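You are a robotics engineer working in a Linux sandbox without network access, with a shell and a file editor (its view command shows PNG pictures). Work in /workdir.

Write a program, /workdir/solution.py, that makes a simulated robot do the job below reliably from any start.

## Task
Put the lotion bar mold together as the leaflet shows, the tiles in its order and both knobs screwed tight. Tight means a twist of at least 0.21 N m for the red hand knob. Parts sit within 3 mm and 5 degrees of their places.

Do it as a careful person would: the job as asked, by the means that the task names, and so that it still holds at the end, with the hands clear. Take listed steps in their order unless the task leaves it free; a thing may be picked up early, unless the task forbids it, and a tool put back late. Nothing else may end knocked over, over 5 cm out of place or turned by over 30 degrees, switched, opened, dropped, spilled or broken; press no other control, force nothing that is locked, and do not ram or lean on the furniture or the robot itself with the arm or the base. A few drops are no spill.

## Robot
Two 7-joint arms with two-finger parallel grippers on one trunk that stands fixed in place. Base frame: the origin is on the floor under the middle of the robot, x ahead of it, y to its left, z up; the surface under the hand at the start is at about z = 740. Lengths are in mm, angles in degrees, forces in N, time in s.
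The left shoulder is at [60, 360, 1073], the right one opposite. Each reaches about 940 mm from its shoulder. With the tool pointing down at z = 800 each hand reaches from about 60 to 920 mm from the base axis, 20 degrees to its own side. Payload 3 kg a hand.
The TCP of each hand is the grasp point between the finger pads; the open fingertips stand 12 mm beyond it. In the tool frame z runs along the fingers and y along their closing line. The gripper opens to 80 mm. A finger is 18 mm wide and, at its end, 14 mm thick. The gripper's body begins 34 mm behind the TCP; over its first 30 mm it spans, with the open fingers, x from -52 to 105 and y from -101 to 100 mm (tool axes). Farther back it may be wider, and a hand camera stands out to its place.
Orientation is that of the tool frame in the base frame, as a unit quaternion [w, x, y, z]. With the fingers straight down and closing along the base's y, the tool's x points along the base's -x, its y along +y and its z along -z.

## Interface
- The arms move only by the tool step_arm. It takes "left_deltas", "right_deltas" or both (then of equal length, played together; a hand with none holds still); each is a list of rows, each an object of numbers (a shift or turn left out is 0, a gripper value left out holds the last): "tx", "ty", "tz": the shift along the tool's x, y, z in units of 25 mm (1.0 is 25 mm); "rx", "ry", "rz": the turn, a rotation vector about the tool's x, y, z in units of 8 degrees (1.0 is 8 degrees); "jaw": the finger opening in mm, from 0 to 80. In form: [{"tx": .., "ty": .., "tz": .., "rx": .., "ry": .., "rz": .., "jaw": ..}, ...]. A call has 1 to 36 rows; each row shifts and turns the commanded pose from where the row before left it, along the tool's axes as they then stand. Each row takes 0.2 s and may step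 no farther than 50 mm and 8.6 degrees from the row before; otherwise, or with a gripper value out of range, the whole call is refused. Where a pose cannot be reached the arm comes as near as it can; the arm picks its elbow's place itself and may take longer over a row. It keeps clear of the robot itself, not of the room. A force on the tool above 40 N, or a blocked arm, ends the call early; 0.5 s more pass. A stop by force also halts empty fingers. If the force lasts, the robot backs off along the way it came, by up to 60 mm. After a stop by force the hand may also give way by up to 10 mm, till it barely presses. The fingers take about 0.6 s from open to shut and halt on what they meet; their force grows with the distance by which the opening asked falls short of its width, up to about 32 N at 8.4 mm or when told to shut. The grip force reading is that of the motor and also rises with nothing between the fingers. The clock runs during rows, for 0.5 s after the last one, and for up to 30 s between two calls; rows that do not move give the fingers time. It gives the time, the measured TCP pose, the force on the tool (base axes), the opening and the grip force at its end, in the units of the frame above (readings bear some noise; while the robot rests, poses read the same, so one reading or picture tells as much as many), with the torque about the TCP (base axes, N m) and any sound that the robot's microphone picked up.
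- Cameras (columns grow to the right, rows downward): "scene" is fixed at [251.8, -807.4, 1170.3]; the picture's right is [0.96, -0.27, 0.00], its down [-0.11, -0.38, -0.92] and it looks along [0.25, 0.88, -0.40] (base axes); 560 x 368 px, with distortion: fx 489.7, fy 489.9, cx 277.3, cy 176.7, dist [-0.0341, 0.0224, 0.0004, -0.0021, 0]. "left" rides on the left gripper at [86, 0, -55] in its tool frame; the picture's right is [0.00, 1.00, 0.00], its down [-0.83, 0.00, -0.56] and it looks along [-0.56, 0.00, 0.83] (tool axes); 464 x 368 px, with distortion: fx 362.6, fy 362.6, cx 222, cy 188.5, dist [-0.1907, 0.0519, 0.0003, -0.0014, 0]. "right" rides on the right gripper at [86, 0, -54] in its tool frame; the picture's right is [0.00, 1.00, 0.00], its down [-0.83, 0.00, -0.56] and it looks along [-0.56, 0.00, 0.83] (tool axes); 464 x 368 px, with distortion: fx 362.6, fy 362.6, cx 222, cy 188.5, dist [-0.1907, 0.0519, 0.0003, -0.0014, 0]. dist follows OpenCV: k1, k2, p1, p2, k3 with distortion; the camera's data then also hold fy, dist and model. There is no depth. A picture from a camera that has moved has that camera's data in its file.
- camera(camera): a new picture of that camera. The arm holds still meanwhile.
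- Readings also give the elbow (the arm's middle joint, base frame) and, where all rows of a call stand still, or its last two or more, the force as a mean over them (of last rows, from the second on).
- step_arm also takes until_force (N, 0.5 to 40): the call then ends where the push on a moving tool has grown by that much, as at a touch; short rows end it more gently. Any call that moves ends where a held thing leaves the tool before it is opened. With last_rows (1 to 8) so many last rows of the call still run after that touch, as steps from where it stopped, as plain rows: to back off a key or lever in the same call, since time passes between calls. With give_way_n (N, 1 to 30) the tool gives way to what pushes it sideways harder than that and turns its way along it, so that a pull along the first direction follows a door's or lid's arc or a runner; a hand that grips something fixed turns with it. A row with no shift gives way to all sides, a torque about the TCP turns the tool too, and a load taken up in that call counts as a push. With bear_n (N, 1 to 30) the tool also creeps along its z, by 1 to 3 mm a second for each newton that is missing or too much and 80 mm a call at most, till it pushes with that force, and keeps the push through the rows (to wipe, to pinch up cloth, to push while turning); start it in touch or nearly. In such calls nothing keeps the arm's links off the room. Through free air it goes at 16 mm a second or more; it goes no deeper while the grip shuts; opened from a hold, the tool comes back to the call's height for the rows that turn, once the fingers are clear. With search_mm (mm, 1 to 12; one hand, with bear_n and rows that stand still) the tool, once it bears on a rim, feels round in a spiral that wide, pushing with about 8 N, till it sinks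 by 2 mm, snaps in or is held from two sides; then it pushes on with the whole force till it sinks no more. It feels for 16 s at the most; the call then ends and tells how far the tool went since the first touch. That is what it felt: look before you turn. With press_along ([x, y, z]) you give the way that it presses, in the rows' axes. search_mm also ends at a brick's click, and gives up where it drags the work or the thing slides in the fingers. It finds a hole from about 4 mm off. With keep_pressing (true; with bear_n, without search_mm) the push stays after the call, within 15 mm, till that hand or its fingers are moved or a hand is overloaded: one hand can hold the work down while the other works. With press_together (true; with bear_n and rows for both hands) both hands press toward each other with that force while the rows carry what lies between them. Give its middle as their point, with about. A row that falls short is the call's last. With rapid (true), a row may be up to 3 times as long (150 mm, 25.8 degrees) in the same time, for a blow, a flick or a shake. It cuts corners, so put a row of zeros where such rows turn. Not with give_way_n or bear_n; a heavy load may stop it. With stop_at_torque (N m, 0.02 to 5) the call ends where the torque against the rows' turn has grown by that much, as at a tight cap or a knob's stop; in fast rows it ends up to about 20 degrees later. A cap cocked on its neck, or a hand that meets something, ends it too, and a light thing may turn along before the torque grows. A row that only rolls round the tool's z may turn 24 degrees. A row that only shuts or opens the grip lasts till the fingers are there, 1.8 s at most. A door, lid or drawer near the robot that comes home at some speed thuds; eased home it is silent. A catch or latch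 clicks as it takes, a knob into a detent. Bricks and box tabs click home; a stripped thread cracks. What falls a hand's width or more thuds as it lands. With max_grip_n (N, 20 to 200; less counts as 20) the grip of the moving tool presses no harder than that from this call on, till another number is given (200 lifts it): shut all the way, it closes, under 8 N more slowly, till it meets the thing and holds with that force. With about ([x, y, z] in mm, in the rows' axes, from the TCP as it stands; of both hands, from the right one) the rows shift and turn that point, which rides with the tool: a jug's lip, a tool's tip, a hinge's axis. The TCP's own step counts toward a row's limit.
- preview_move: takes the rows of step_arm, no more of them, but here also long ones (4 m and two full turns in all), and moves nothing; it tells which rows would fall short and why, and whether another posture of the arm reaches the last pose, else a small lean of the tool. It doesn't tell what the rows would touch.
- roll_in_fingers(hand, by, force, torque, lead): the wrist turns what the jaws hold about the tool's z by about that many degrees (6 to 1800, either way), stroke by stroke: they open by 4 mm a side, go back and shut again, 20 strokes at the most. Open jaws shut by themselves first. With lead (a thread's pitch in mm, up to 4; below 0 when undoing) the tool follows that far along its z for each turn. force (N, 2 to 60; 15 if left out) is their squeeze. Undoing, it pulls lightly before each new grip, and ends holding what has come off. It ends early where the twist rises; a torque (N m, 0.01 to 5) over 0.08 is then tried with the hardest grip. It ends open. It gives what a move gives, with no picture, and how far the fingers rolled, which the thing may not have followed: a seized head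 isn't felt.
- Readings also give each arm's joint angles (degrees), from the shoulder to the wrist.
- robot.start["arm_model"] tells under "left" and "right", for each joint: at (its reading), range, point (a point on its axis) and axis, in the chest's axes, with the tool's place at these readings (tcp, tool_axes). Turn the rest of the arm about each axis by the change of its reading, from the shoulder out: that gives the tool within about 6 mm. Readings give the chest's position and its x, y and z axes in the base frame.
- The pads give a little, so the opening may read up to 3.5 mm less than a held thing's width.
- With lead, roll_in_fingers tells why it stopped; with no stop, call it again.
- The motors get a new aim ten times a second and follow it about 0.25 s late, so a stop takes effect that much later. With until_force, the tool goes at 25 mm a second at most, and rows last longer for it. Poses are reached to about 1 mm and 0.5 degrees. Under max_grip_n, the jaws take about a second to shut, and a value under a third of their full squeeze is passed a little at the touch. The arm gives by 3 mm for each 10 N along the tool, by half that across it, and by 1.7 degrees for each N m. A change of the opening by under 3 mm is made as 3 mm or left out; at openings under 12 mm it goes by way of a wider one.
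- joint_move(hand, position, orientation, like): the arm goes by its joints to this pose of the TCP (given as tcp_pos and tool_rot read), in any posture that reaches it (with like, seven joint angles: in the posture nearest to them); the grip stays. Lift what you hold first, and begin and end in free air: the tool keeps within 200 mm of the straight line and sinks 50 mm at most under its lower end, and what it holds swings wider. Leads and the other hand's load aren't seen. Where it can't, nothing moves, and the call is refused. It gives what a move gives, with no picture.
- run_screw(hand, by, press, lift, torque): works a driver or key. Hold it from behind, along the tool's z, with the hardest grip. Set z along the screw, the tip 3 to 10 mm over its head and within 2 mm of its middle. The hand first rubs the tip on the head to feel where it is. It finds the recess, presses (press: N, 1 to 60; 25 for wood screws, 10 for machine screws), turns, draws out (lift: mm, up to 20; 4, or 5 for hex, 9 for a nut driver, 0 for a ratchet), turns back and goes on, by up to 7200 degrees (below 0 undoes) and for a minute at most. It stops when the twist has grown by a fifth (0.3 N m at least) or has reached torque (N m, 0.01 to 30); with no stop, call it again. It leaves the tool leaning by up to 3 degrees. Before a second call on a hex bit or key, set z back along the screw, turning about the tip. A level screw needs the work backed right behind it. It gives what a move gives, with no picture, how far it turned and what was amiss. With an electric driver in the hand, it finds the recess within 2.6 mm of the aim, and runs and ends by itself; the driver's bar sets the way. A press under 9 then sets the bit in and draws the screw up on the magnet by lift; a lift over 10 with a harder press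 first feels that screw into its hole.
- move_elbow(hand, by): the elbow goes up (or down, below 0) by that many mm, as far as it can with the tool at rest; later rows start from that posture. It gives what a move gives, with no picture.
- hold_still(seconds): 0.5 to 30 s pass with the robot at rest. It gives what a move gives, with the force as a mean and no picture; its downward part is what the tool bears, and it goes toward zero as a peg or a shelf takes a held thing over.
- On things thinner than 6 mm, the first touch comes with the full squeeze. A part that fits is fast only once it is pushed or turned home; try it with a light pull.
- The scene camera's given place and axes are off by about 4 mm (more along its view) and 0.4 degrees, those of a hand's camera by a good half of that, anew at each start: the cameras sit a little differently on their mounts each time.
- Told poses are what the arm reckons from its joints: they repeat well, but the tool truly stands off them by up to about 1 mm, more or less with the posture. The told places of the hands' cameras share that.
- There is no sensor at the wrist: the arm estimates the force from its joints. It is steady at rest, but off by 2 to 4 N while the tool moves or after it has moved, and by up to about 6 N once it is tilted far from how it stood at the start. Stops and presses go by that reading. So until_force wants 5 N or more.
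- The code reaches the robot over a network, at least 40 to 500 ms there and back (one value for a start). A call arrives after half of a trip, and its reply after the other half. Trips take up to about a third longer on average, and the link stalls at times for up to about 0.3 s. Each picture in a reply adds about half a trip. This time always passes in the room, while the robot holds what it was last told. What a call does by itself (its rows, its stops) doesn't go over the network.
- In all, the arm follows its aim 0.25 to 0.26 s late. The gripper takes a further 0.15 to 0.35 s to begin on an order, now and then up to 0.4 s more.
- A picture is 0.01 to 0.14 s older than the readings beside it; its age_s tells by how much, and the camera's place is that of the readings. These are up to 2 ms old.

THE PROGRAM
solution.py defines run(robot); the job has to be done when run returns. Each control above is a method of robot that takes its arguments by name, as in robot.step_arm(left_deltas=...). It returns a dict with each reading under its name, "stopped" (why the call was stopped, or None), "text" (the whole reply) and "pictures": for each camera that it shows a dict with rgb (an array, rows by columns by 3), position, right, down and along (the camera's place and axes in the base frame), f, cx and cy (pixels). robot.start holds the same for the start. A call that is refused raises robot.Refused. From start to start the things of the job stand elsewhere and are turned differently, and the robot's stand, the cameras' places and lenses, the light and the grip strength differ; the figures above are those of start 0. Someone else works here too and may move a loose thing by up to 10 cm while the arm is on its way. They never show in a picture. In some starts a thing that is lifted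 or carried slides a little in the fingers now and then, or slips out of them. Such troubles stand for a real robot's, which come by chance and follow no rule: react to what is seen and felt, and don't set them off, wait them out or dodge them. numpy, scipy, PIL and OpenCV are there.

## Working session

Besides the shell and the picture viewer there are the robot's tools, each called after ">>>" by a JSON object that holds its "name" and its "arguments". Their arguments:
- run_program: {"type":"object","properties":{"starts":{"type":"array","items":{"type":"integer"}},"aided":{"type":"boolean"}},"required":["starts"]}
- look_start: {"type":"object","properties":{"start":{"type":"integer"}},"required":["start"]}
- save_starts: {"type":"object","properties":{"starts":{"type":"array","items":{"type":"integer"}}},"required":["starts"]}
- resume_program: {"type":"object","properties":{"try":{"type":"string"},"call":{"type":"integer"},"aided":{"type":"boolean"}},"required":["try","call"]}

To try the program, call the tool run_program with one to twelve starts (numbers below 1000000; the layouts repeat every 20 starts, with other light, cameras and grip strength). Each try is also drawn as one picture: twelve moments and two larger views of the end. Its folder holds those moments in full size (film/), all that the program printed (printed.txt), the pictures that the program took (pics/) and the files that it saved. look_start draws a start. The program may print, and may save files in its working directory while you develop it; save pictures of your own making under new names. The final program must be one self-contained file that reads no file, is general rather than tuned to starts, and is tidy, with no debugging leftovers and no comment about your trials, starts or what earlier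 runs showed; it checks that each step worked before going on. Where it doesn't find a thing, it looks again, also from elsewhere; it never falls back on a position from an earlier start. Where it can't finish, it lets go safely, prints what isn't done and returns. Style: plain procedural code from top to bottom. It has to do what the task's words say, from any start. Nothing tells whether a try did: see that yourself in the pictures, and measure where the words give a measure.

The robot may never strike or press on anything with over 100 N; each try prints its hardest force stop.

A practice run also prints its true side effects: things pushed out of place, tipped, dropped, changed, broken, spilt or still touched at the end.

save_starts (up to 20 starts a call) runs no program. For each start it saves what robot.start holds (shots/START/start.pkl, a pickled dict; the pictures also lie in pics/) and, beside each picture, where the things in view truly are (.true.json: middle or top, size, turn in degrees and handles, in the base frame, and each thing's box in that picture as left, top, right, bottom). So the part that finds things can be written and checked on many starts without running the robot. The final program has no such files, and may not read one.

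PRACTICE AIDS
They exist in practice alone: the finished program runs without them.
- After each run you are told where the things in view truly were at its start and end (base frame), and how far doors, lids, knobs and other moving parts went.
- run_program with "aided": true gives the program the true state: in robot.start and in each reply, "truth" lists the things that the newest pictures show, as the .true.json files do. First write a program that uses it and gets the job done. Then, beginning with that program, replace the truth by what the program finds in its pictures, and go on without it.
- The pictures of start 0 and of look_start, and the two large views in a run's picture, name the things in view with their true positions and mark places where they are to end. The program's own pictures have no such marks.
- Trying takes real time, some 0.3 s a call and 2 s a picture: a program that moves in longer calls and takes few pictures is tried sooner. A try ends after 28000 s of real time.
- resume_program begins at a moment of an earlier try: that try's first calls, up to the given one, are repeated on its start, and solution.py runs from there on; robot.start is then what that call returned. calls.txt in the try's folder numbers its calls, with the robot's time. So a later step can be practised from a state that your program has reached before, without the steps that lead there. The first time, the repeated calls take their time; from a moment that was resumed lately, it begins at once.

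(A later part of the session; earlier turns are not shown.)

```bash
cd /workdir && cat src/c_fit.py src/d_find.py
```

```text
# ---------------------------------------------------------------- pictures and edge fitting

MOUNT = shift(85.7, 0, -54.6) @ turn(y=-34.26) @ turn(z=90)
SLACK = 0.8


def make_view(picture, opening, mount, gain=1.0):
    """A hand camera's picture with the poses of the tool and the camera."""
    told = np.eye(4)
    told[:3, :3] = Rotation.from_matrix(np.c_[picture["right"], picture["down"], picture["along"]]).as_matrix()
    told[:3, 3] = picture["position"]
    tool = told @ inverse(MOUNT)
    rgb = np.asarray(picture["rgb"], np.float32)
    smooth = cv2.GaussianBlur(rgb, (0, 0), 0.7)
    hsv = cv2.cvtColor(smooth * np.float32(gain) / 255, cv2.COLOR_RGB2HSV)
    return {"picture": picture, "rgb": rgb, "smooth": smooth, "hsv": hsv, "tool": tool, "camera": tool @ mount,
            "opening": opening, "focal": np.array([picture["f"], picture["fy"]]),
            "centre": np.array([picture["cx"], picture["cy"]]), "dist": np.array(picture["dist"], float)}


def project(view, points):
    """Pixels of points; those that are out of sight come to lie far outside the picture."""
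    local = apply(inverse(view["camera"]), points)
    depth = np.maximum(local[..., 2], 1e-3)
    x, y = np.clip(local[..., 0] / depth, -1.5, 1.5), np.clip(local[..., 1] / depth, -1.5, 1.5)
    k1, k2, p1, p2, k3 = view["dist"]
    r2 = x * x + y * y
    radial = 1 + r2 * (k1 + r2 * (k2 + r2 * k3))
    bent = np.stack([x * radial + 2 * p1 * x * y + p2 * (r2 + 2 * x * x),
                     y * radial + p1 * (r2 + 2 * y * y) + 2 * p2 * x * y], -1)
    bent[local[..., 2] < 5] = 9
    return bent * view["focal"] + view["centre"]


def on_level(view, pixels, z):
    """Where the sight lines of pixels meet the level z."""
    matrix = np.array([[view["focal"][0], 0, view["centre"][0]], [0, view["focal"][1], view["centre"][1]], [0, 0, 1]])
    plain = cv2.undistortPoints(np.asarray(pixels, float).reshape(-1, 1, 2), matrix, view["dist"]).reshape(-1, 2)
    rays = np.c_[plain, np.ones(len(plain))] @ view["camera"][:3, :3].T
    eye = view["camera"][:3, 3]
    return eye + rays * ((z - eye[2]) / rays[:, 2:])


def in_picture(view, pixels, margin):
    height, width = view["rgb"].shape[:2]
    return ((pixels >= margin) & (pixels <= [width - 1 - margin, height - 1 - margin])).all(-1)


def sample(image, pixels):
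    """The image's values at an array of rows by columns of pixels."""
    pixels = pixels.astype(np.float32)
    return cv2.remap(image, pixels[..., 0], pixels[..., 1], cv2.INTER_LINEAR, borderMode=cv2.BORDER_REPLICATE)


def hidden(view, points, form, pose, grow):
    """Which points the shape at this pose hides from the camera."""
    back = inverse(pose)
    start = apply(back, points)
    way = apply(back, view["camera"][:3, 3]) - start
    way[np.abs(way) < 1e-9] = 1e-9
    covered = np.zeros(len(start), bool)
    for box in form["boxes"]:
        a, b = (box[:, 0] - grow - start) / way, (box[:, 1] + grow - start) / way
        enter, leave = np.minimum(a, b).max(1), np.maximum(a, b).min(1)
        covered |= (enter < leave) & (leave > 0) & (enter < 1)
    return covered


def in_sight(view, points, others, margin=3):
    """Which points lie in the picture, clear of the fingers and of the other (shape, pose) pairs."""
    clear = in_picture(view, project(view, points), margin)
    for form, pose in [(finger_shape(view["opening"]), view["tool"]), *others]:
        clear[clear] = ~hidden(view, points[clear], form, pose, form["margin"])
    return clear


def edge_probes(view, form, pose, others, reach):
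    """Edge points in sight, how the pixel across the edge changes with them, and the contrast across."""
    points = apply(pose, form["points"])
    keep = in_sight(view, points, others, 4)
    keep[keep] = ~hidden(view, points[keep], form, pose, -0.05)
    sight = apply(inverse(pose), view["camera"][:3, 3]) - form["points"]
    keep &= ((form["facing"] * sight).sum(1) >= 0) & ((form["also"] * sight).sum(1) >= 0)
    points, along = points[keep], form["along"][keep] @ pose[:3, :3].T
    pixels = project(view, points)
    slope = np.stack([(project(view, points + 0.1 * axis) - pixels) / 0.1 for axis in np.eye(3)], -1)
    tangent = np.einsum("nij,nj->ni", slope, along)
    size = np.linalg.norm(tangent, axis=1)
    tangent /= np.maximum(size, 1e-9)[:, None]
    normal = tangent[:, ::-1] * [1, -1]
    offsets = np.arange(-reach - 0.5, reach + 0.6, 0.5)
    probes = {"points": points, "pixels": pixels, "slope": np.einsum("ni,nij->nj", normal, slope), "offsets": offsets[1:-1],
              "contrast": np.zeros((len(points), len(offsets) - 2))}
    if len(points):
        across = pixels[:, None] + offsets[:, None] * normal[:, None]
        colours = sum(sample(view["smooth"], across + t * tangent[:, None]) for t in (-1.2, 0, 1.2)) / 3
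        change = colours[:, 2:] - colours[:, :-2]
        grey = change.mean(-1)
        tint = np.linalg.norm(change - grey[..., None], axis=-1)
        probes["contrast"] = np.hypot(grey, 1.5 * tint) / (colours[:, 1:-1].mean(-1) + 40)
        probes["contrast"] *= (size > 0.25 * np.linalg.norm(slope[:, 0], axis=1))[:, None]
    return probes


def nearest_edges(probes, spread):
    """For each probe the offset in pixels of the edge that it sees best, and a weight."""
    contrast, offsets = probes["contrast"], probes["offsets"]
    middle = contrast[:, 1:-1]
    peak = (middle >= contrast[:, :-2]) & (middle > contrast[:, 2:]) & (middle > 0.015)
    score = peak * np.sqrt(middle) * np.exp(-0.5 * (offsets[1:-1] / spread) ** 2)
    best, rows = score.argmax(1), np.arange(len(contrast))
    before, at, after = contrast[rows, best], contrast[rows, best + 1], contrast[rows, best + 2]
    fine = np.clip(0.5 * (before - after) / np.minimum(before - 2 * at + after, -1e-9), -1, 1)
    return offsets[best + 1] + 0.5 * fine, peak[rows, best] * at ** 2 / (at ** 2 + 0.04 ** 2)


def pose_slopes(probes, frame):
    """Pixels across each edge for a mm of shift along, and a degree of turn about, the frame's axes."""
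    turning = np.radians(np.cross(probes["points"] - frame[:3, 3], probes["slope"]))
    return np.c_[probes["slope"] @ frame[:3, :3], turning @ frame[:3, :3]]


def best_step(views, form, pose, frame, others, search):
    """The step, of those up to search along the frame's axes, that lays most edges on edges."""
    slopes = np.abs(np.vstack([pose_slopes(edge_probes(view, form, pose, others, 1), frame) for view in views]))
    if len(slopes) < 10:
        return np.zeros(6)
    sway = np.percentile(slopes, 95, axis=0) * search
    counts = np.ceil(sway / 1.5)
    while np.prod(2 * counts + 1) > 12000:
        counts[counts.argmax()] -= 1
    steps = np.array(list(itertools.product(*[np.linspace(-s, s, 2 * int(n) + 1) * (n > 0)
                                               for s, n in zip(search, counts)])))
    coarseness = max(1.0, (sway / np.maximum(counts, 1)).max())
    reach = int(min(60, (slopes @ search).max())) + 2
    score = np.zeros(len(steps))
    for view in views:
        probes = edge_probes(view, form, pose, others, reach)
        value = ndimage.gaussian_filter1d(probes["contrast"] / (probes["contrast"] + 0.08), coarseness, axis=1)
        for row, slope in zip(value, pose_slopes(probes, frame)):
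            score += np.interp(steps @ slope, probes["offsets"], row)
    return steps[score.argmax()]


def stepped(pose, step):
    return pose @ shift(*step[:3]) @ turn(*step[3:])


def fit(views, form, guess, others, search, freedom, pivot=np.eye(4), slack=0.01):
    """The pose near guess at which the shape's edges lie on the pictures' edges, and the share that do.

    search and freedom are three shifts and three turns along the axes of pivot, a pose on the
    shape: how far to look, and how far the pose is likely to be from the guess. slack is how far
    each camera is likely to be from its told place; the pose is the one that the last view shows.
    """
    frame, back, drifts = guess @ pivot, inverse(pivot), np.zeros((len(views), 3))
    stiffness = 1 / np.r_[freedom, [slack] * drifts.size] ** 2
    if search is not None:
        frame = stepped(frame, best_step(views, form, guess, frame, others, np.array(search, float)))
    for spread in (3.0, 2.2, 1.6, 1.2, 1.0, 1.0):
        local = inverse(guess @ pivot) @ frame
        matrix, pull = np.diag(stiffness), -stiffness * np.r_[local[:3, 3], rotation_vector(local), drifts.ravel()]
        hits = []
        for view, drift, own in zip(views, drifts, np.eye(len(views))):
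            probes = edge_probes(view, form, shift(*drift) @ frame @ back, others, int(2 * spread) + 1)
            offset, weight = nearest_edges(probes, spread)
            hits += list((np.abs(offset) < 1.0) & (weight > 0.3))
            weight = 0.1 * weight / (1 + (2 * offset / spread) ** 2) ** 2
            slopes = np.c_[pose_slopes(probes, shift(*drift) @ frame), np.kron(own, probes["slope"])]
            matrix = matrix + slopes.T @ (slopes * weight[:, None])
            pull = pull + slopes.T @ (weight * offset)
        if len(hits) < 12:
            return guess, 0.0
        step = np.linalg.solve(matrix, pull)
        frame, drifts = stepped(frame, step[:6]), drifts + step[6:].reshape(-1, 3)
    return shift(*drifts[-1]) @ frame @ back, float(np.mean(hits))


def camera_mount(views):
    """Where the camera truly sits on the hand, from pictures of its own open fingers; MOUNT if they don't show."""
    alone = [dict(view, tool=shift(z=-1000), camera=MOUNT) for view in views]
    seen, share = fit(alone, finger_marks(views[0]["opening"]), np.eye(4), (), search=(8, 8, 8, 0, 0, 0),
                      freedom=(9, 9, 9, 0.33, 0.33, 0.33))
    return inverse(seen) @ MOUNT if share > 0.5 else MOUNT


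# ---------------------------------------------------------------- finding things by their colours

TABLE = 740.0
BOARD_TOP = TABLE + 10.5
CELL = 2.0
FIELD = np.stack(np.meshgrid(np.arange(260, 940, CELL), np.arange(-540, 720, CELL), indexing="ij"), -1)

# hue, its tolerance, least and most saturation
COLOURS = {"yellow": (51, 14, 0.45, 1), "orange": (20, 8, 0.53, 1), "pink": (330, 19, 0.17, 0.55),
           "purple": (266, 24, 0.22, 1), "green": (131, 28, 0.22, 1), "red": (1, 11, 0.3, 1),
           "teal": (184, 16, 0.25, 1), "blue": (212, 11, 0.22, 0.7), "wood": (31, 10, 0.18, 0.6),
           "pale": (0, 180, 0, 0.21), "dark": (0, 180, 0, 0.25)}
TILE_COLOURS = ("yellow", "orange", "pink", "purple", "green")
ROW_LEVEL, ROW_PITCH = TABLE + 42, 25.0
# how high over the board a part's origin lies in stock, its outline from above, and the level at which that shows
RESTS = {"frame": (11.7, (296, 78), 18), "wall": (0, (236, 8), 44), "end": (0, (92, 8), 38), "divider": (0, (92, 4), 38),
         "tile": (-5, (54, 34), 7), "knob": (-5, (26, 26), 10)}
# the ways in which the small parts may lie
LIES = {"tile": [turn(x=a) @ turn(z=b) for a, b in ((0, 0), (18, 0), (-18, 0), (18, 90), (-18, 90), (90, 0), (90, 90))],
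        "knob": [turn(x=a) @ turn(z=b) for a in (0, 52, 90, 180) for b in (0, 30)]}


def white_balance(views):
    """Gains that turn the pictures' nearly grey pixels grey and even out their brightness."""
    pixels = np.vstack([view["smooth"][::4, ::4].reshape(-1, 3) for view in views])
    brightness = np.median(pixels.max(1)) / 150
    pixels = pixels[(pixels.min(1) > 60) & (pixels.max(1) < 245)]
    gain = np.ones(3)
    for limit in (0.2, 0.12, 0.08):
        balanced = pixels * gain
        grey = pixels[np.ptp(balanced, axis=1) < limit * balanced.max(1)]
        if len(grey) > 100:
            gain = np.median(grey.mean(1, keepdims=True) / grey, axis=0)
    return gain / brightness


def colour_map(view, colour):
    """How well each pixel goes with a colour, from 0 to 1."""
    hue, saturation, value = np.moveaxis(view["hsv"], -1, 0)
    middle, tolerance, least, most = COLOURS[colour]
    inside = (np.abs(wrapped(hue - middle)) <= tolerance) & (saturation >= least) & (saturation <= most)
    return np.float32(inside * {"pale": value, "dark": np.clip(2.8 - 5 * value, 0, 1)}.get(colour, 1))


def overhead(views, colour, z, others, pictures=None):
    """A map of the field at the level z: how well each cell goes with a colour, or what these pictures show there."""
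    points = np.dstack([FIELD, np.full(FIELD.shape[:2], z)])
    total, weight = np.zeros((2, *FIELD.shape[:2]), np.float32)
    for view, picture in zip(views, pictures or [colour_map(view, colour) for view in views]):
        eye = view["camera"][:3, 3]
        below = eye + (points[::3, ::3] - eye) * (eye[2] - TABLE) / (eye[2] - z)
        seen = in_sight(view, below.reshape(-1, 3), others).reshape(below.shape[:2])
        seen = ndimage.binary_erosion(seen).repeat(3, 0).repeat(3, 1)[:len(points), :points.shape[1]]
        nearness = seen * (300 / np.linalg.norm(points - eye, axis=-1)) ** 4
        total += nearness * sample(picture, project(view, points))
        weight += nearness
    return total / np.maximum(weight, 1e-6)


def rectangles(picture, size, window, count):
    """The best places (score, x, y, yaw) of a rectangle, less its window, that stands out in a map."""
    inner, hole = (tuple(int(side / CELL) // 2 * 2 + 1 for side in sides) for sides in (size, window))
    outer = (inner[0] + 6, inner[1] + 6)
    rows, columns = np.nonzero(picture > 0.1)
    if not len(rows):
        return []
    middle = np.array([rows.min() + rows.max(), columns.min() + columns.max()]) / 2
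    half = int(np.hypot(np.ptp(rows), np.ptp(columns)) / 2) + 8
    reach, places = np.array(outer) * 2 // 3, []
    for yaw in np.arange(0, 180, np.clip(400 / size[0], 2, 10)):
        axes = turn(z=yaw)[:2, :2]
        warp = np.c_[axes, middle - axes @ [half, half]]
        turned = cv2.warpAffine(picture, warp[::-1], (2 * half, 2 * half), flags=cv2.INTER_LINEAR | cv2.WARP_INVERSE_MAP)
        whole, face, gap = (cv2.boxFilter(turned, -1, sides, normalize=False) for sides in (outer, inner, hole))
        area = float(np.prod(inner) - np.prod(hole))
        score = (face - gap) / area - (whole - face + gap) / float(np.prod(outer) - area)
        for _ in range(count):
            _, best, _, peak = cv2.minMaxLoc(score)
            places.append((best, *(FIELD[0, 0] + CELL * (warp @ (*peak, 1))), yaw))
            cv2.rectangle(score, peak - reach, peak + reach, 0, -1)
    kept = []
    for place in sorted(places, reverse=True):
        offsets = [turn(z=-other[3])[:2, :2] @ np.subtract(place[1:3], other[1:3]) for other in kept]
        if place[0] > 0.08 and all((np.abs(offset) > np.add(size, 16) / 2).any() for offset in offsets):
            kept.append(place)
    return kept[:count]


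def colour_share(views, kind, colour, pose, others):
    """The share of a part's body that shows its colour, where it is in sight."""
    points = apply(pose, SHAPES[kind]["inner"][::1 + len(SHAPES[kind]["inner"]) // 400])
    shown = [sample(colour_map(view, colour), project(view, points)[None])[0][in_sight(view, points, others)] > 0
             for view in views]
    shown = np.concatenate(shown)
    return shown.mean() if len(shown) > 10 else 0.0


def find_board(views):
    blue = ndimage.binary_opening(overhead(views, "blue", BOARD_TOP, ()) > 0.5, iterations=2)
    labels, count = ndimage.label(ndimage.binary_dilation(blue, iterations=8))
    if count == 0:
        return None
    largest = labels == 1 + np.bincount(labels.ravel())[1:].argmax()
    (x, y), (first, second), yaw = cv2.minAreaRect(np.float32(FIELD[blue & largest]))
    return flat_pose(x, y, BOARD_TOP, yaw + 90 * (second > first))


def read_leaflet(views):
    """The leaflet's pose, and the tiles' colours from left to right in its picture from above."""
    for view in views:
        spots = []
        for colour in TILE_COLOURS:
            _, _, stats, centres = cv2.connectedComponentsWithStats(np.uint8(colour_map(view, colour)))
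            large = 1 + np.argsort(-stats[1:, cv2.CC_STAT_AREA])[:5]
            spots.append([(*on_level(view, centres[i], ROW_LEVEL)[0], colour) for i in large
                          if stats[i, cv2.CC_STAT_AREA] > 60 and in_picture(view, centres[i], 22)])
        for row in itertools.product(*spots):
            row = sorted(row, key=lambda spot: -spot[1])
            places = np.array([spot[:3] for spot in row])
            step = (places[4] - places[0]) / 4
            if abs(length(step) - ROW_PITCH) < 3 and np.abs(np.diff(places, axis=0) - step).max() < 4:
                pose = flat_pose(*places.mean(0), np.degrees(np.arctan2(step[1], step[0])))
                return pose @ turn(x=60) @ shift(-102, -49, 0), [spot[3] for spot in row]
    return None, None


def find_parts(views, kind, colour, count, others):
    """The poses of up to count parts of a kind that lie as in stock, the likeliest first."""
    (height, size, level), found = RESTS[kind], []
    picture = overhead(views, colour, BOARD_TOP + level, others)
    for score, x, y, yaw in rectangles(picture, size, WINDOW if kind == "frame" else (0, 0), count + 3):
        pose, share = fit(views, SHAPES[kind], flat_pose(x, y, BOARD_TOP + height, yaw), others,
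                          search=(6, 6, 12, 0, 0, 0), freedom=(5, 5, 5, 1, 1, 3))
        likely = score > 0.55 or (score > 0.35 and share > 0.55) if kind in LIES else share > 0.48
        if likely and colour_share(views, kind, colour, pose, others) > 0.6:
            found.append((score * share, pose))
    return [pose for _, pose in sorted(found, key=lambda pair: -pair[0])[:count]]


def silhouette(view, others):
    """The pixels that the (shape, pose) pairs cover."""
    drawn = np.zeros(view["rgb"].shape[:2], np.uint8)
    for form, pose in others:
        for box in form["boxes"]:
            pixels = project(view, apply(pose, skin(box + (-1, 1), 40)))
            cv2.fillConvexPoly(drawn, cv2.convexHull(np.int32(pixels)), 1)
    return drawn > 0


def clues(view, colour, things):
    """A picture that is 1 where a colour shows for no known reason, 0 where it may have one, and below 0 elsewhere."""
    alike = ("pale", "dark") if colour in ("pale", "dark") else (colour,)
    known = obstacles([thing for thing in things if thing["colour"] in alike or thing["kind"] == "leaflet"])
    explained = silhouette(view, known + [(finger_shape(view["opening"]), view["tool"])])
    shown, value = colour_map(view, colour) > 0, view["hsv"][..., 2]
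    mat = shown & ~explained & ~silhouette(view, obstacles([thing for thing in things if thing["kind"] == "board"]))
    if colour == "pale" and mat.any():
        explained |= mat & (value < 1.2 * np.percentile(value[mat], 70))
    return cv2.GaussianBlur(np.float32(np.where(shown, ~explained, -0.5)), (0, 0), 1.0)


def box_faces(kind):
    """Points on the faces of the box round a part, from its middle, and the outward area that each stands for."""
    size, points, areas = np.ptp(SHAPES[kind]["points"], axis=0), [], []
    for axis, side in itertools.product(np.eye(3), (-1, 1)):
        counts = np.where(axis, 1, np.minimum(np.ceil(size / 8), 14)).astype(int)
        grid = np.stack(np.meshgrid(*[(np.arange(n) + 0.5) / n - 0.5 for n in counts]), -1).reshape(-1, 3)
        points.append((grid + side * axis / 2) * size)
        areas.append(np.tile(side * axis * size.prod() / (size @ axis) / len(grid), (len(grid), 1)))
    return np.vstack(points), np.vstack(areas)


def rolled(kind, pose, angle):
    """A part's pose, turned about its length."""
    return pose @ shift(*MIDDLE[kind]) @ turn(x=angle) @ inverse(shift(*MIDDLE[kind]))


def covering(views, pictures, kind, guess):
    """The pose at which a part's outline best covers the clues, by random search round guess, and the area gained."""
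    (points, areas), random, size = box_faces(kind), np.random.default_rng(0), RESTS[kind][1][0]
    places, turns = apply(guess, [MIDDLE[kind]] * 8), Rotation.from_matrix([guess[:3, :3]] * 8)
    spread = np.array([10, 10, 10, 30, 1200 / size, 1200 / size]) * (np.arange(200) >= 8)[:, None]
    for narrowing in 0.8 ** np.arange(13):
        steps, parents = random.normal(size=(200, 6)) * spread * narrowing, np.arange(200) % 8
        places = places[parents] + steps[:, :3]
        turns = turns[parents] * Rotation.from_rotvec(steps[:, 3:], degrees=True)
        spots, outward = (np.einsum("nij,kj->nki", turns.as_matrix(), vectors) for vectors in (points, areas))
        spots, gains = spots + places[:, None], np.zeros(200)
        for view, picture in zip(views, pictures):
            sight, pixels = view["camera"][:3, 3] - spots, project(view, spots)
            seen = np.maximum((sight * outward).sum(-1), 0) / np.linalg.norm(sight, axis=-1) * in_picture(view, pixels, 0)
            gains += (seen * sample(picture, pixels)).sum(1)
        gains -= 100 * len(views) * np.maximum(TABLE - spots[..., 2].min(1), 0)
        best = np.argsort(-gains)[:8]
        places, turns = places[best], turns[best]
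    pose = shift(*places[0])
    pose[:3, :3] = turns[0].as_matrix()
    return pose @ inverse(shift(*MIDDLE[kind])), gains.max()


def best_fits(views, kind, colour, guesses, others, search):
    """A part's poses from these guesses, each with how well it fits, the best first."""
    results = []
    for guess in guesses:
        pose, share = fit(views, SHAPES[kind], guess, others, search, (6, 8, 8, 15, 8, 8), shift(*MIDDLE[kind]), SLACK)
        results.append((pose, share * colour_share(views, kind, colour, pose, others)))
    return sorted(results, key=lambda result: -result[1])


def fallen_pose(views, things, kind, colour, guess):
    """The pose round guess of a larger part that lies or leans anyhow, and how well it fits."""
    views = [view for view in views if in_picture(view, project(view, apply(guess, [MIDDLE[kind]])), 0)]
    if not views:
        return guess, 0.0
    pictures, others = [clues(view, colour, things) for view in views], obstacles(things)
    rough, _ = max((covering(views, pictures, kind, rolled(kind, guess, angle)) for angle in (0, 90)),
                   key=lambda result: result[1])
    guesses = [rolled(kind, rough, angle) for angle in range(0, 360, 30)]
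    guesses = [shift(z=max(0, BOARD_TOP - bottom(kind, pose))) @ pose for pose in guesses]
    results = best_fits(views, kind, colour, guesses, others, (3, 12, 12, 15, 0, 0))[:3] + [(guess, 0.0), (rough, 0.0)]
    guesses = [rolled(kind, pose, angle) for pose, _ in results for angle in (0, 180)]
    pose, _ = best_fits(views, kind, colour, guesses, others, (6, 3, 3, 8, 0, 0))[0]
    guesses = [rolled(kind, pose, angle) for angle in (0, -8, 8)]
    return best_fits(views, kind, colour, guesses, others, (1.5, 3, 3, 4, 1, 1))[0]


def fallen_poses(views, things, kind, colour):
    """Poses at which a larger part may lie or lean, the likeliest first."""
    pictures = [np.maximum(clues(view, colour, things), 0) for view in views]
    outlines = ((296, 78), WINDOW) if kind == "frame" else ((PLATES[kind][0], 30), (0, 0))
    places = [(*place, level) for level in (BOARD_TOP + 12, BOARD_TOP + 45)
              for place in rectangles(overhead(views, colour, level, (), pictures), *outlines, 2)]
    results = [fallen_pose(views, things, kind, colour, flat_pose(x, y, level - MIDDLE[kind][2], yaw))
               for _, x, y, yaw, level in sorted(places, reverse=True)[:3]]
    return [pose for pose, share in sorted(results, key=lambda result: -result[1]) if share > 0.4]
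```

```bash
cd /workdir && cat src/e_arm.py src/f_room.py src/g_grip.py
```

```text
# ---------------------------------------------------------------- moving an arm
# An arm's poses are kept as its camera reckons them; "aim" is the pose last commanded.

DOWN = turn(y=180)
SIDE = {"left": 1, "right": -1}
OPEN = 80.0


def tool_pose(x, y, z, yaw=0.0, tilt=0.0):
    """Fingers down. At yaw 0 the camera is on the robot's side; tilt raises it."""
    return flat_pose(x, y, z, yaw) @ turn(y=tilt) @ DOWN


def take_reading(arm, reply):
    hand = arm["hand"]
    w, x, y, z = reply[hand + "_tool_rot"]
    arm["pose"] = shift(*(reply[hand + "_tcp_pos"] + arm["offset"]))
    arm["pose"][:3, :3] = Rotation.from_quat([x, y, z, w]).as_matrix()
    arm["opening"], arm["force"] = reply[hand + "_width"], np.array(reply[hand + "_ft_force"])
    arm["joints"], arm["stopped"] = reply[hand + "_joint angles"], reply["stopped"]


def new_arm(robot, hand):
    told = make_view(robot.start["pictures"][hand], OPEN, MOUNT)["tool"][:3, 3]
    arm = {"robot": robot, "hand": hand, "offset": told - robot.start[hand + "_tcp_pos"], "mount": MOUNT,
           "gain": 1.0, "load": None, "held": None}
    take_reading(arm, robot.start)
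    arm["aim"] = arm["pose"]
    return arm


def between(start, goal, pace):
    """Poses from start to goal, at most pace mm and 8 degrees apart."""
    step = difference(goal, start)
    count = max(1, int(np.ceil(max(length(step[:3]) / pace, length(step[3:]) / 8))))
    return [nudged(start, step * (i + 1) / count) for i in range(count)]


def rows_through(poses):
    rows = []
    for here, there in zip(poses, poses[1:]):
        local = inverse(here) @ there
        values = np.r_[local[:3, 3] / 25, rotation_vector(local) / 8]
        rows.append(dict(zip(("tx", "ty", "tz", "rx", "ry", "rz"), values.tolist())))
    return rows


def move(arm, *path, jaw=None, pace=40.0, rest=1, **options):
    """Sets the fingers, moves through the poses, then rests for some rows. Tells whether the tool got there."""
    poses = [arm["aim"]] * (1 if jaw is None else 2)
    for goal in path:
        if not np.allclose(goal, poses[-1]):
            poses += between(poses[-1], goal, pace)
    rows = rows_through(poses) + [{} for _ in range(max(rest, len(poses) == 1))]
    if jaw is not None:
        rows[0] = {"jaw": float(jaw)}
    for first in range(0, len(rows), 36):
        take_reading(arm, arm["robot"].step_arm(**{arm["hand"] + "_deltas": rows[first:first + 36]}, **options))
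        miss = difference(arm["pose"], poses[min(first + 36, len(poses) - 1)])
        if arm["stopped"] or length(miss[:3]) > 6 or length(miss[3:]) > 3:
            arm["aim"] = arm["pose"]
            return False
    arm["aim"] = nudged(poses[-1], 0.5 * miss)
    return True


def look(arm):
    picture = arm["robot"].camera(camera=arm["hand"])["pictures"][arm["hand"]]
    return make_view(picture, arm["opening"], arm["mount"], arm["gain"])


# ---------------------------------------------------------------- reach and room for the hand

FLOOR, HOVER, HIGH = TABLE + 72, TABLE + 110, TABLE + 220
UPPER_ARM, FOREARM, REACH = 327.0, 393.0, 700.0


def skin(box, spacing):
    """Points on the faces of a box."""
    axes = [np.linspace(low, high, 2 + int((high - low) // spacing)) for low, high in np.reshape(box, (3, 2))]
    points = np.stack(np.meshgrid(*axes), -1).reshape(-1, 3)
    return points[((points == points.min(0)) | (points == points.max(0))).any(1)]


FINGER = np.vstack([skin((-9, 9, 0, 14.5, -6, FINGERTIP), 3)]
                   + [skin((-10, 10, 6, 16 + 0.66 * (-6 - z), z, z + 1), 4) for z in (-10, -14, -18, -22, -28)])
PALM = np.vstack([skin((-22, 22, -101, 101, -70, -34), 7), skin((-53, -22, -40, 40, -70, -44), 7),
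                  skin((22, 112, -25, 25, -70, -50), 7), skin((-60, 112, -101, 101, -130, -70), 20),
                  skin((-60, 60, -60, 60, -260, -130), 20)])


def hand_points(opening):
    finger = FINGER + (0, opening / 2, 0)
    return np.vstack([finger, finger * (1, -1, 1), PALM])


def room(points, others, ground=TABLE):
    """The least distance, up to 30 mm, from points to the ground and the other (shape, pose) pairs."""
    least = min(30.0, points[:, 2].min() - ground)
    for form, pose in others:
        local, boxes = apply(inverse(pose), points), form["boxes"]
        near = local[((local > boxes[:, :, 0].min(0) - 30) & (local < boxes[:, :, 1].max(0) + 30)).all(1), None]
        if len(near):
            out = np.maximum(boxes[:, :, 0] - near, near - boxes[:, :, 1])
            least = min(least, (np.linalg.norm(np.maximum(out, 0), axis=2) + np.minimum(out.max(2), 0)).min())
    return least


def bearing(hand, tool):
    """The direction from the shoulder in which the wrist is at the middle of its range."""
    return np.degrees(np.arctan2(tool[1, 3] - 360 * SIDE[hand], tool[0, 3] - 60)) - 45 * SIDE[hand]


def wrist_turn(hand, tool, about=0.0):
    """How far the wrist is turned from the middle of its range."""
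    return about + wrapped(np.degrees(np.arctan2(-tool[0, 1], tool[1, 1])) - bearing(hand, tool) - about)


def cross(a, b):
    return np.array([a[1] * b[2] - a[2] * b[1], a[2] * b[0] - a[0] * b[2], a[0] * b[1] - a[1] * b[0]])


def posture(hand, tool):
    """How far the arm stretches to hold the tool at a pose with its elbow up, and about which joint angles it has."""
    side, fingers = SIDE[hand], tool[:3, 2]
    flange = tool[:3, 3] - 207 * fingers - (60, 360 * side, 1073)
    forearm = flange * (1, 1, 0) - (0, 0, 300)
    for _ in range(3):
        hinge = cross(forearm, fingers)
        hinge /= max(length(hinge), 1e-9)
        wrist = flange - 88 * cross(hinge, -fingers)
        stretch, azimuth = length(wrist), np.arctan2(wrist[1], wrist[0])
        rise = np.arcsin(wrist[2] / stretch)
        upper, lower = (np.arccos(np.clip((stretch ** 2 + a * a - b * b) / (2 * stretch * a), -1, 1))
                        for a, b in ((UPPER_ARM, FOREARM), (FOREARM, UPPER_ARM)))
        drop = lower - rise + 0.21
        forearm = np.array([np.cos(drop) * np.cos(azimuth), np.cos(drop) * np.sin(azimuth), -np.sin(drop)])
    level = np.array([-np.sin(azimuth), np.cos(azimuth), 0])
    joints = [-side * azimuth, 1.315 - rise - upper, 0, upper + lower + 0.467,
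              -side * np.arctan2(cross(level, hinge) @ forearm, level @ hinge), np.arccos(np.clip(forearm @ fingers, -1, 1)),
              side * np.arctan2(cross(tool[:3, 1], hinge) @ fingers, tool[:3, 1] @ hinge)]
    joints = np.degrees(joints)
    joints[6] = wrapped(joints[6] + 45) - 45
    return stretch, joints


def effort(hand, tool):
    """A cost for holding the tool at a pose: infinite out of reach, where the strain passes 1."""
    stretch, joints = posture(hand, tool)
    strain = max(0.0, (stretch - REACH) / 60 + 1, (joints[0] - 40) / 17, (joints[3] - 155) / 15,
                 (abs(joints[4]) - 20) / 50, (abs(joints[6] + 45) - 90) / 60)
    return np.inf if strain > 1 else 3 * strain ** 2 + abs(joints[6] + 45) / 90


def obstacles(things, *but):
    return [(SHAPES[thing["kind"]], thing["pose"]) for thing in things if not any(thing is one for one in but)]


def raised(pose, z):
    return shift(z=max(0.0, z - pose[2, 3])) @ pose


def route(job, arm, goal):
    """The lowest way to goal that keeps hand and load clear and the wrist within its range."""
    points = hand_points(arm["opening"])[::4]
    if arm["load"]:
        points = np.vstack([points, apply(arm["held"], SHAPES[arm["load"]["kind"]]["points"][::4])])
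    others = obstacles(job["things"], arm["load"])
    lowest = FLOOR - min((points @ pose[2, :3]).min() for pose in (arm["aim"], goal))
    best = (-np.inf,)
    for back, rise in itertools.product((0, 60, 120, 180), (0, 25, 50, 100)):
        first, last = raised(arm["aim"], lowest + rise), raised(goal, lowest + rise)
        yaws = [bearing(arm["hand"], pose) + wrist_turn(arm["hand"], pose, about)
                for pose, about in ((first, SIDE[arm["hand"]] * (arm["joints"][6] + 45)), (last, 0))]
        middle = nudged(first, np.r_[last[:3, 3] - first[:3, 3], 0, 0, yaws[1] - yaws[0]] / 2)
        way = [first, *([shift(-back) @ pose for pose in (first, middle, last)] if back else [middle]), last]
        space = min(room(apply(pose, points), others) for a, b in zip(way, way[1:]) for pose in between(a, b, 20))
        best = max(best, (space, way), key=lambda pair: pair[0])
        if space > 16:
            break
    return best[1] + [goal]


def swing(arm, goal):
    """Rises, and goes by the joints to high over goal, which also brings the elbow back over the arm's line."""
    hand, goal = arm["hand"], raised(goal, HIGH)
    if arm["aim"][2, 3] < HIGH - 10:
        move(arm, raised(arm["aim"], HIGH), rest=0)
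    x, y, z, w = Rotation.from_matrix(goal[:3, :3]).as_quat().tolist()
    try:
        take_reading(arm, arm["robot"].joint_move(hand=hand, position=(goal[:3, 3] - arm["offset"]).tolist(),
                                                  orientation=[w, x, y, z], like=posture(hand, goal)[1].tolist()))
    except arm["robot"].Refused:
        return
    arm["aim"] = arm["pose"]


def go(job, arm, goal):
    if arm["load"] is None and (max(arm["pose"][2, 3], goal[2, 3]) > HIGH + 40 or abs(arm["joints"][2]) > 30):
        swing(arm, goal)
    return move(arm, *route(job, arm, goal))


def park(job, arm):
    rest = tool_pose(400, 380 * SIDE[arm["hand"]], 1060)
    if length(difference(arm["pose"], rest)[:3]) > 20:
        go(job, arm, rest)


def travel(job, arm, goal, jaw=None):
    """Takes the other arm out of the way unless it holds something, and this one to goal; there it sets the fingers."""
    for other in job["arms"]:
        if other is not arm and other["load"] is None:
            park(job, other)
    return go(job, arm, goal) and (jaw is None or abs(arm["opening"] - jaw) < 3 or move(arm, jaw=jaw))


# ---------------------------------------------------------------- choosing a grip
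# A grip is the tool's pose in the part's frame.

# the middle of a pair of faces with y across them, their distance, and half their sides
PINCHES = {"tile": [(shift(z=6) @ turn(z=90), 54, (17, 6)), (shift(z=6), 34, (27, 6))],
           "wall": [(shift(z=22), 8, (118, 22))], "end": [(shift(z=19), 8, (46, 19))],
           "divider": [(shift(z=19), 4, (46, 19))], "frame": [(shift(0, y, 4), 12, (100, 4)) for y in (-33, 33)],
           "knob": [(shift(z=12) @ turn(z=a), 32, (8, 5)) for a in range(0, 180, 30)]}
# along the tool's x, the best first: the camera has to see a tile's far edge and the end of the frame's window
OFFSETS = {"tile": (-2, 2, -6, 6, -10, 12, -16), "wall": (0,), "end": (0, -16, 16), "divider": (0, -8, 8), "frame": (36,),
           "knob": (0, -4, 4)}
PAD = np.array([(x, 0, z) for x in np.linspace(-8, 8, 5) for z in np.arange(-7.75, FINGERTIP, 0.5)])
TIP = np.array([(x, 0, FINGERTIP) for x in (-9, 9)])
PICK_GAP, RELEASE_GAP = 11.0, 6.0
HAND_OVER = (480, 0, TABLE + 260)


def grips(part):
    """Grips that the part offers as it lies, each with its cost, the cheapest first."""
    kind, found = part["kind"], []
    ground = bottom(kind, part["pose"])
    for (pinch, width, half), flip, angle in itertools.product(PINCHES[kind], (0, 180), np.arange(0, 360, 7.5)):
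        square = turn(z=flip) @ turn(y=angle) @ DOWN
        tool = part["pose"] @ pinch @ square
        tilt = 180 - lean(tool)
        if abs(tool[2, 1]) > 0.5 or tilt > 58:
            continue
        for offset, back in itertools.product(OFFSETS[kind], np.arange(-3.75, half[1] + 16, 1.5)):
            local = square @ shift(offset, 0, -back)
            grip = pinch @ local
            touching = (np.abs(apply(local, PAD)[:, ::2]) < half).all(1)
            cover = touching.mean() * 360 / (4 * min(half[0], 9) * min(half[1], 10))
            if cover > 0.3 and apply(part["pose"] @ grip, TIP)[:, 2].min() > ground + 1:
                cost = 9 * (1 - cover) + abs(offset - OFFSETS[kind][0]) / 8 + tilt / 10 - back / 20
                found.append({"cost": cost, "grip": grip, "width": width})
    return sorted(found, key=lambda one: one["cost"])


def crowding(tool, opening, others):
    """A cost for the hand's nearness to other things: infinite where it would touch."""
    space = room(apply(shift(z=2) @ tool, hand_points(min(opening, OPEN))), others)
    return np.inf if space < 0.8 else max(0.0, 4 - space) ** 2 / 2


def seat_plan(job, part, seat, limit):
    """The cheapest way, under limit, to take the part to its seat in one grip."""
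    others, best = obstacles(job["things"], part), {"cost": limit}
    seats = [seat @ turn(z=a) for a in range(0, 360, 30 if part["kind"] == "knob" else 180)]
    for one in grips(part):
        if one["cost"] >= best["cost"]:
            break
        if lean(one["grip"]) < (160 if part["kind"] == "knob" else 145):
            continue
        start, near = part["pose"] @ one["grip"], None
        for arm, turned in itertools.product(job["arms"], seats):
            end = job["base"]["pose"] @ turned @ one["grip"]
            cost = one["cost"] + effort(arm["hand"], start) + effort(arm["hand"], end) + part["trouble"][arm["hand"]]
            if cost < best["cost"] and near is None:
                near = crowding(start, one["width"] + PICK_GAP, others)
            if cost < best["cost"] and cost + near < best["cost"]:
                cost += near + crowding(end, one["width"] + RELEASE_GAP, others)
                if cost < best["cost"]:
                    best = dict(one, cost=cost, arm=arm, part=part, seat=turned)
    return best if "arm" in best else None


def edge_grip(part, about, along, askew=0.0, tilt=0.0, back=0.0):
    """The grip across a fallen plate's edges; askew and tilt lean the fingers from its normal toward the vertical."""
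    (_, thickness, height), up = PLATES[part["kind"]], (part["pose"] @ about)[2, :3]
    square = about @ shift(along, 0, height / 2) @ turn(x=90 * np.sign(up[1]))
    x, y, z = -(part["pose"] @ square)[2, :3]
    roll, pitch = -askew * np.arctan2(y, z), tilt * np.arcsin(x)
    depth = height / 2 * abs(np.sin(roll)) + thickness / 2 * np.cos(roll) - 0.3 - back
    return square @ turn(x=np.degrees(roll)) @ turn(y=np.degrees(pitch)) @ shift(z=depth - FINGERTIP), abs(np.degrees(roll))


def hand_over_plan(job, part, seat):
    """The cheapest way to pinch a fallen plate by its edges near one end, for the other hand to take by its faces.

    Each hand can hold a plate upright by only one of its ends.
    """
    (_, thickness, height), others, best = PLATES[part["kind"]], obstacles(job["things"], part), {"cost": np.inf}
    for about, (giver, taker), back in itertools.product((turn(), turn(z=180)), itertools.permutations(job["arms"]), (0, -3)):
        grip, take = edge_grip(part, about, 40, back=back)[0], about @ shift(-8, 0, height - 6) @ turn(y=-30) @ turn(x=180)
        start = part["pose"] @ grip
        if np.sign((part["pose"] @ about)[2, 1]) == SIDE[giver["hand"]] or lean(start) < 150:
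            continue
        first = back + effort(giver["hand"], start) + crowding(start, height + PICK_GAP, others) + part["trouble"][giver["hand"]]
        for turned in (seat, seat @ turn(z=180)):
            end = job["base"]["pose"] @ turned @ take
            cost = first + effort(taker["hand"], end) + crowding(end, thickness + RELEASE_GAP, others)
            if cost < best["cost"]:
                best = {"cost": cost, "arm": giver, "part": part, "grip": grip, "width": height,
                        "shown": flat_pose(*HAND_OVER, 180) @ about @ grip,
                        "then": {"arm": taker, "part": part, "grip": take, "width": thickness, "seat": turned}}
    return best if "arm" in best else None


def clearing_plan(job, part):
    """The cheapest way to pinch a fallen plate anyhow and set it down clear; one that is upside down is left to topple."""
    (size, _, height), others, best = PLATES[part["kind"]], obstacles(job["things"], part), {"cost": np.inf}
    choices = [dict(one, attitude=turn(x=22 * (lean(one["grip"]) < 140))) for one in grips(part)[:150]]
    for about, along, askew, tilt, back in itertools.product((turn(), turn(z=180)), (0, -18, 18, 40, -40, size / 2 - 25),
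                                                             (0, 0.5, 1), (0, 1), (-3, 0, 1.5)):
        grip, angle = edge_grip(part, about, along, askew, tilt, back)
        cost = 3 + back + (angle / 15) ** 2 + (180 - lean(part["pose"] @ grip)) / 10 + abs(along) / 30
        if angle < 70:
            choices.append({"cost": cost, "grip": grip, "width": height, "attitude": turn()})
    for one, arm in itertools.product(choices, job["arms"]):
        start = part["pose"] @ one["grip"]
        cost = 15 + one["cost"] + effort(arm["hand"], start) + part["trouble"][arm["hand"]]
        if cost < best["cost"]:
            cost += crowding(start, one["width"] + PICK_GAP, others)
        if cost < best["cost"]:
            best = dict(one, cost=cost, arm=arm, part=part, seat=None)
    return best if "arm" in best else None


def pressing(job, part, spot, way=(0, 0, 0)):
    """The least cost, and the arm and tool pose, for putting the shut fingers on a spot of a part and moving that way."""
    others = obstacles(job["things"], part)
    tools = [tool_pose(*spot + (0, 0, FINGERTIP), heading(part["pose"]) + yaw) for yaw in range(0, 360, 45)]
    return min(((sum(effort(arm["hand"], pose) + crowding(pose, 0, others) for pose in (tool, shift(*way) @ tool)), arm, tool)
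                for arm, tool in itertools.product(job["arms"], tools)), key=lambda option: option[0])


def drag_plan(job, part, seat):
    """The shortest free way to drag a larger part to where it can be gripped, or else the longest."""
    kind, others, best = part["kind"], obstacles(job["things"], part, job["board"]), None
    points = apply(part["pose"], SHAPES[kind]["inner"])
    depth = min(room(points, others, 0), 1.5)
    for far, angle in itertools.product((15, 30, 45, 70), range(0, 360, 45)):
        way = far * turn(z=heading(part["pose"]) + angle)[:3, 0]
        on_board = np.abs(apply(inverse(job["board"]["pose"]), points.mean(0) + way)[:2]) < (320, 150)
        if not on_board.all() or any(room(points + way * k / 4, others, 0) < depth - 1.5 for k in range(1, 5)):
            continue
        middle = points[np.linalg.norm(points - points.mean(0) - way / far, axis=1).argmin()]
        top = points[np.linalg.norm((points - middle)[:, :2], axis=1) < 12, 2].max() + 1.5
        cost, arm, tool = pressing(job, part, np.r_[middle[:2], top], way)
        if cost < np.inf:
            best, there = {"arm": arm, "part": part, "tool": tool, "way": way}, dict(part, pose=shift(*way) @ part["pose"])
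            after = dict(job, things=[there if thing is part else thing for thing in job["things"]])
            if clearing_plan(after, there) if kind in PLATES else seat_plan(after, there, seat, 6):
                break
    return best


def laid_down(kind, grip, attitude, level):
    """The tool's pose over the origin, turned by attitude from straight down, when the part that it holds touches the level."""
    return shift(z=level - bottom(kind, attitude @ DOWN @ inverse(grip))) @ attitude @ DOWN


def regrip_plan(job, part):
    """The cheapest way to set the part down on a free spot, upright or at least a quarter turn nearer to it."""
    kind, others, best = part["kind"], obstacles(job["things"], part), {"cost": np.inf}
    wanted = 90 if lean(part["pose"]) > 135 else 0
    for one in grips(part):
        if one["cost"] >= best["cost"]:
            break
        start, points = part["pose"] @ one["grip"], hand_points(one["width"])
        cost, arm = min(((effort(arm["hand"], start) + part["trouble"][arm["hand"]], arm) for arm in job["arms"]),
                        key=lambda pair: pair[0])
        ends = []
        for tilt in np.arange(-40, 61, 2.5):
            tool = laid_down(kind, one["grip"], turn(y=tilt), 0)
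            if (points @ tool[2, :3]).min() + tool[2, 3] > 2:
                ends.append(((lean(tool @ inverse(one["grip"])) - wanted) ** 2 / (10 if wanted else 20), tilt))
        short, tilt = min(ends, default=(np.inf, 0))
        cost += one["cost"] + short
        if cost < best["cost"]:
            cost += crowding(start, one["width"] + PICK_GAP, others)
        if cost < best["cost"]:
            best = dict(one, cost=cost, arm=arm, part=part, seat=None, attitude=turn(y=tilt))
    return best if "arm" in best else None


def free_spot(job, arm, attitude):
    """The tool's pose at which the load rests on the board with room around both; a plate, within both hands' reach."""
    part, grip = arm["load"], inverse(arm["held"])
    hands = SIDE if part["kind"] in PLATES else [arm["hand"]]
    others = obstacles(job["things"], part, job["board"])
    tool = laid_down(part["kind"], grip, attitude, BOARD_TOP)
    x, y = (tool @ arm["held"])[:2, 3]
    halo, spots = skin((-40, 40, -40, 40, BOARD_TOP + 3, BOARD_TOP + 3), 8), []
    for u, v in itertools.product(range(-280, 281, 20), range(-110, 111, 20)):
        place = shift(*apply(job["board"]["pose"], (u, v, 0))[:2])
        cost = (30 - room(apply(place, halo), others, 0)) / 3 + length(place[:2, 3] - part["pose"][:2, 3]) / 150
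        for yaw in range(0, 360, 30):
            goal = place @ turn(z=yaw) @ shift(-x, -y) @ tool
            spots.append((cost + sum(effort(hand, goal) for hand in hands), goal))
    points = np.vstack([hand_points(min(arm["opening"] + 25, OPEN)), apply(arm["held"], SHAPES[part["kind"]]["inner"])])
    spots = [goal for cost, goal in sorted(spots, key=lambda spot: spot[0]) if cost < np.inf]
    return next((goal for goal in spots if room(apply(goal, points), others) > 9), spots[0])


def vacant_stand(job, part):
    """The nearest stand for a part of this kind that no other part is in or on, or None."""
    def distance(one, other):
        return length(difference(one["pose"], other["pose"])[:2])
    rest = [thing for thing in job["things"] if thing["colour"] and thing is not part]
    stands = [thing for thing in job["things"] if thing["kind"] == part["kind"] + " stand"
              and all(distance(thing, other) > 40 for other in rest)]
    return min(stands, key=lambda stand: distance(stand, part), default=None)
```

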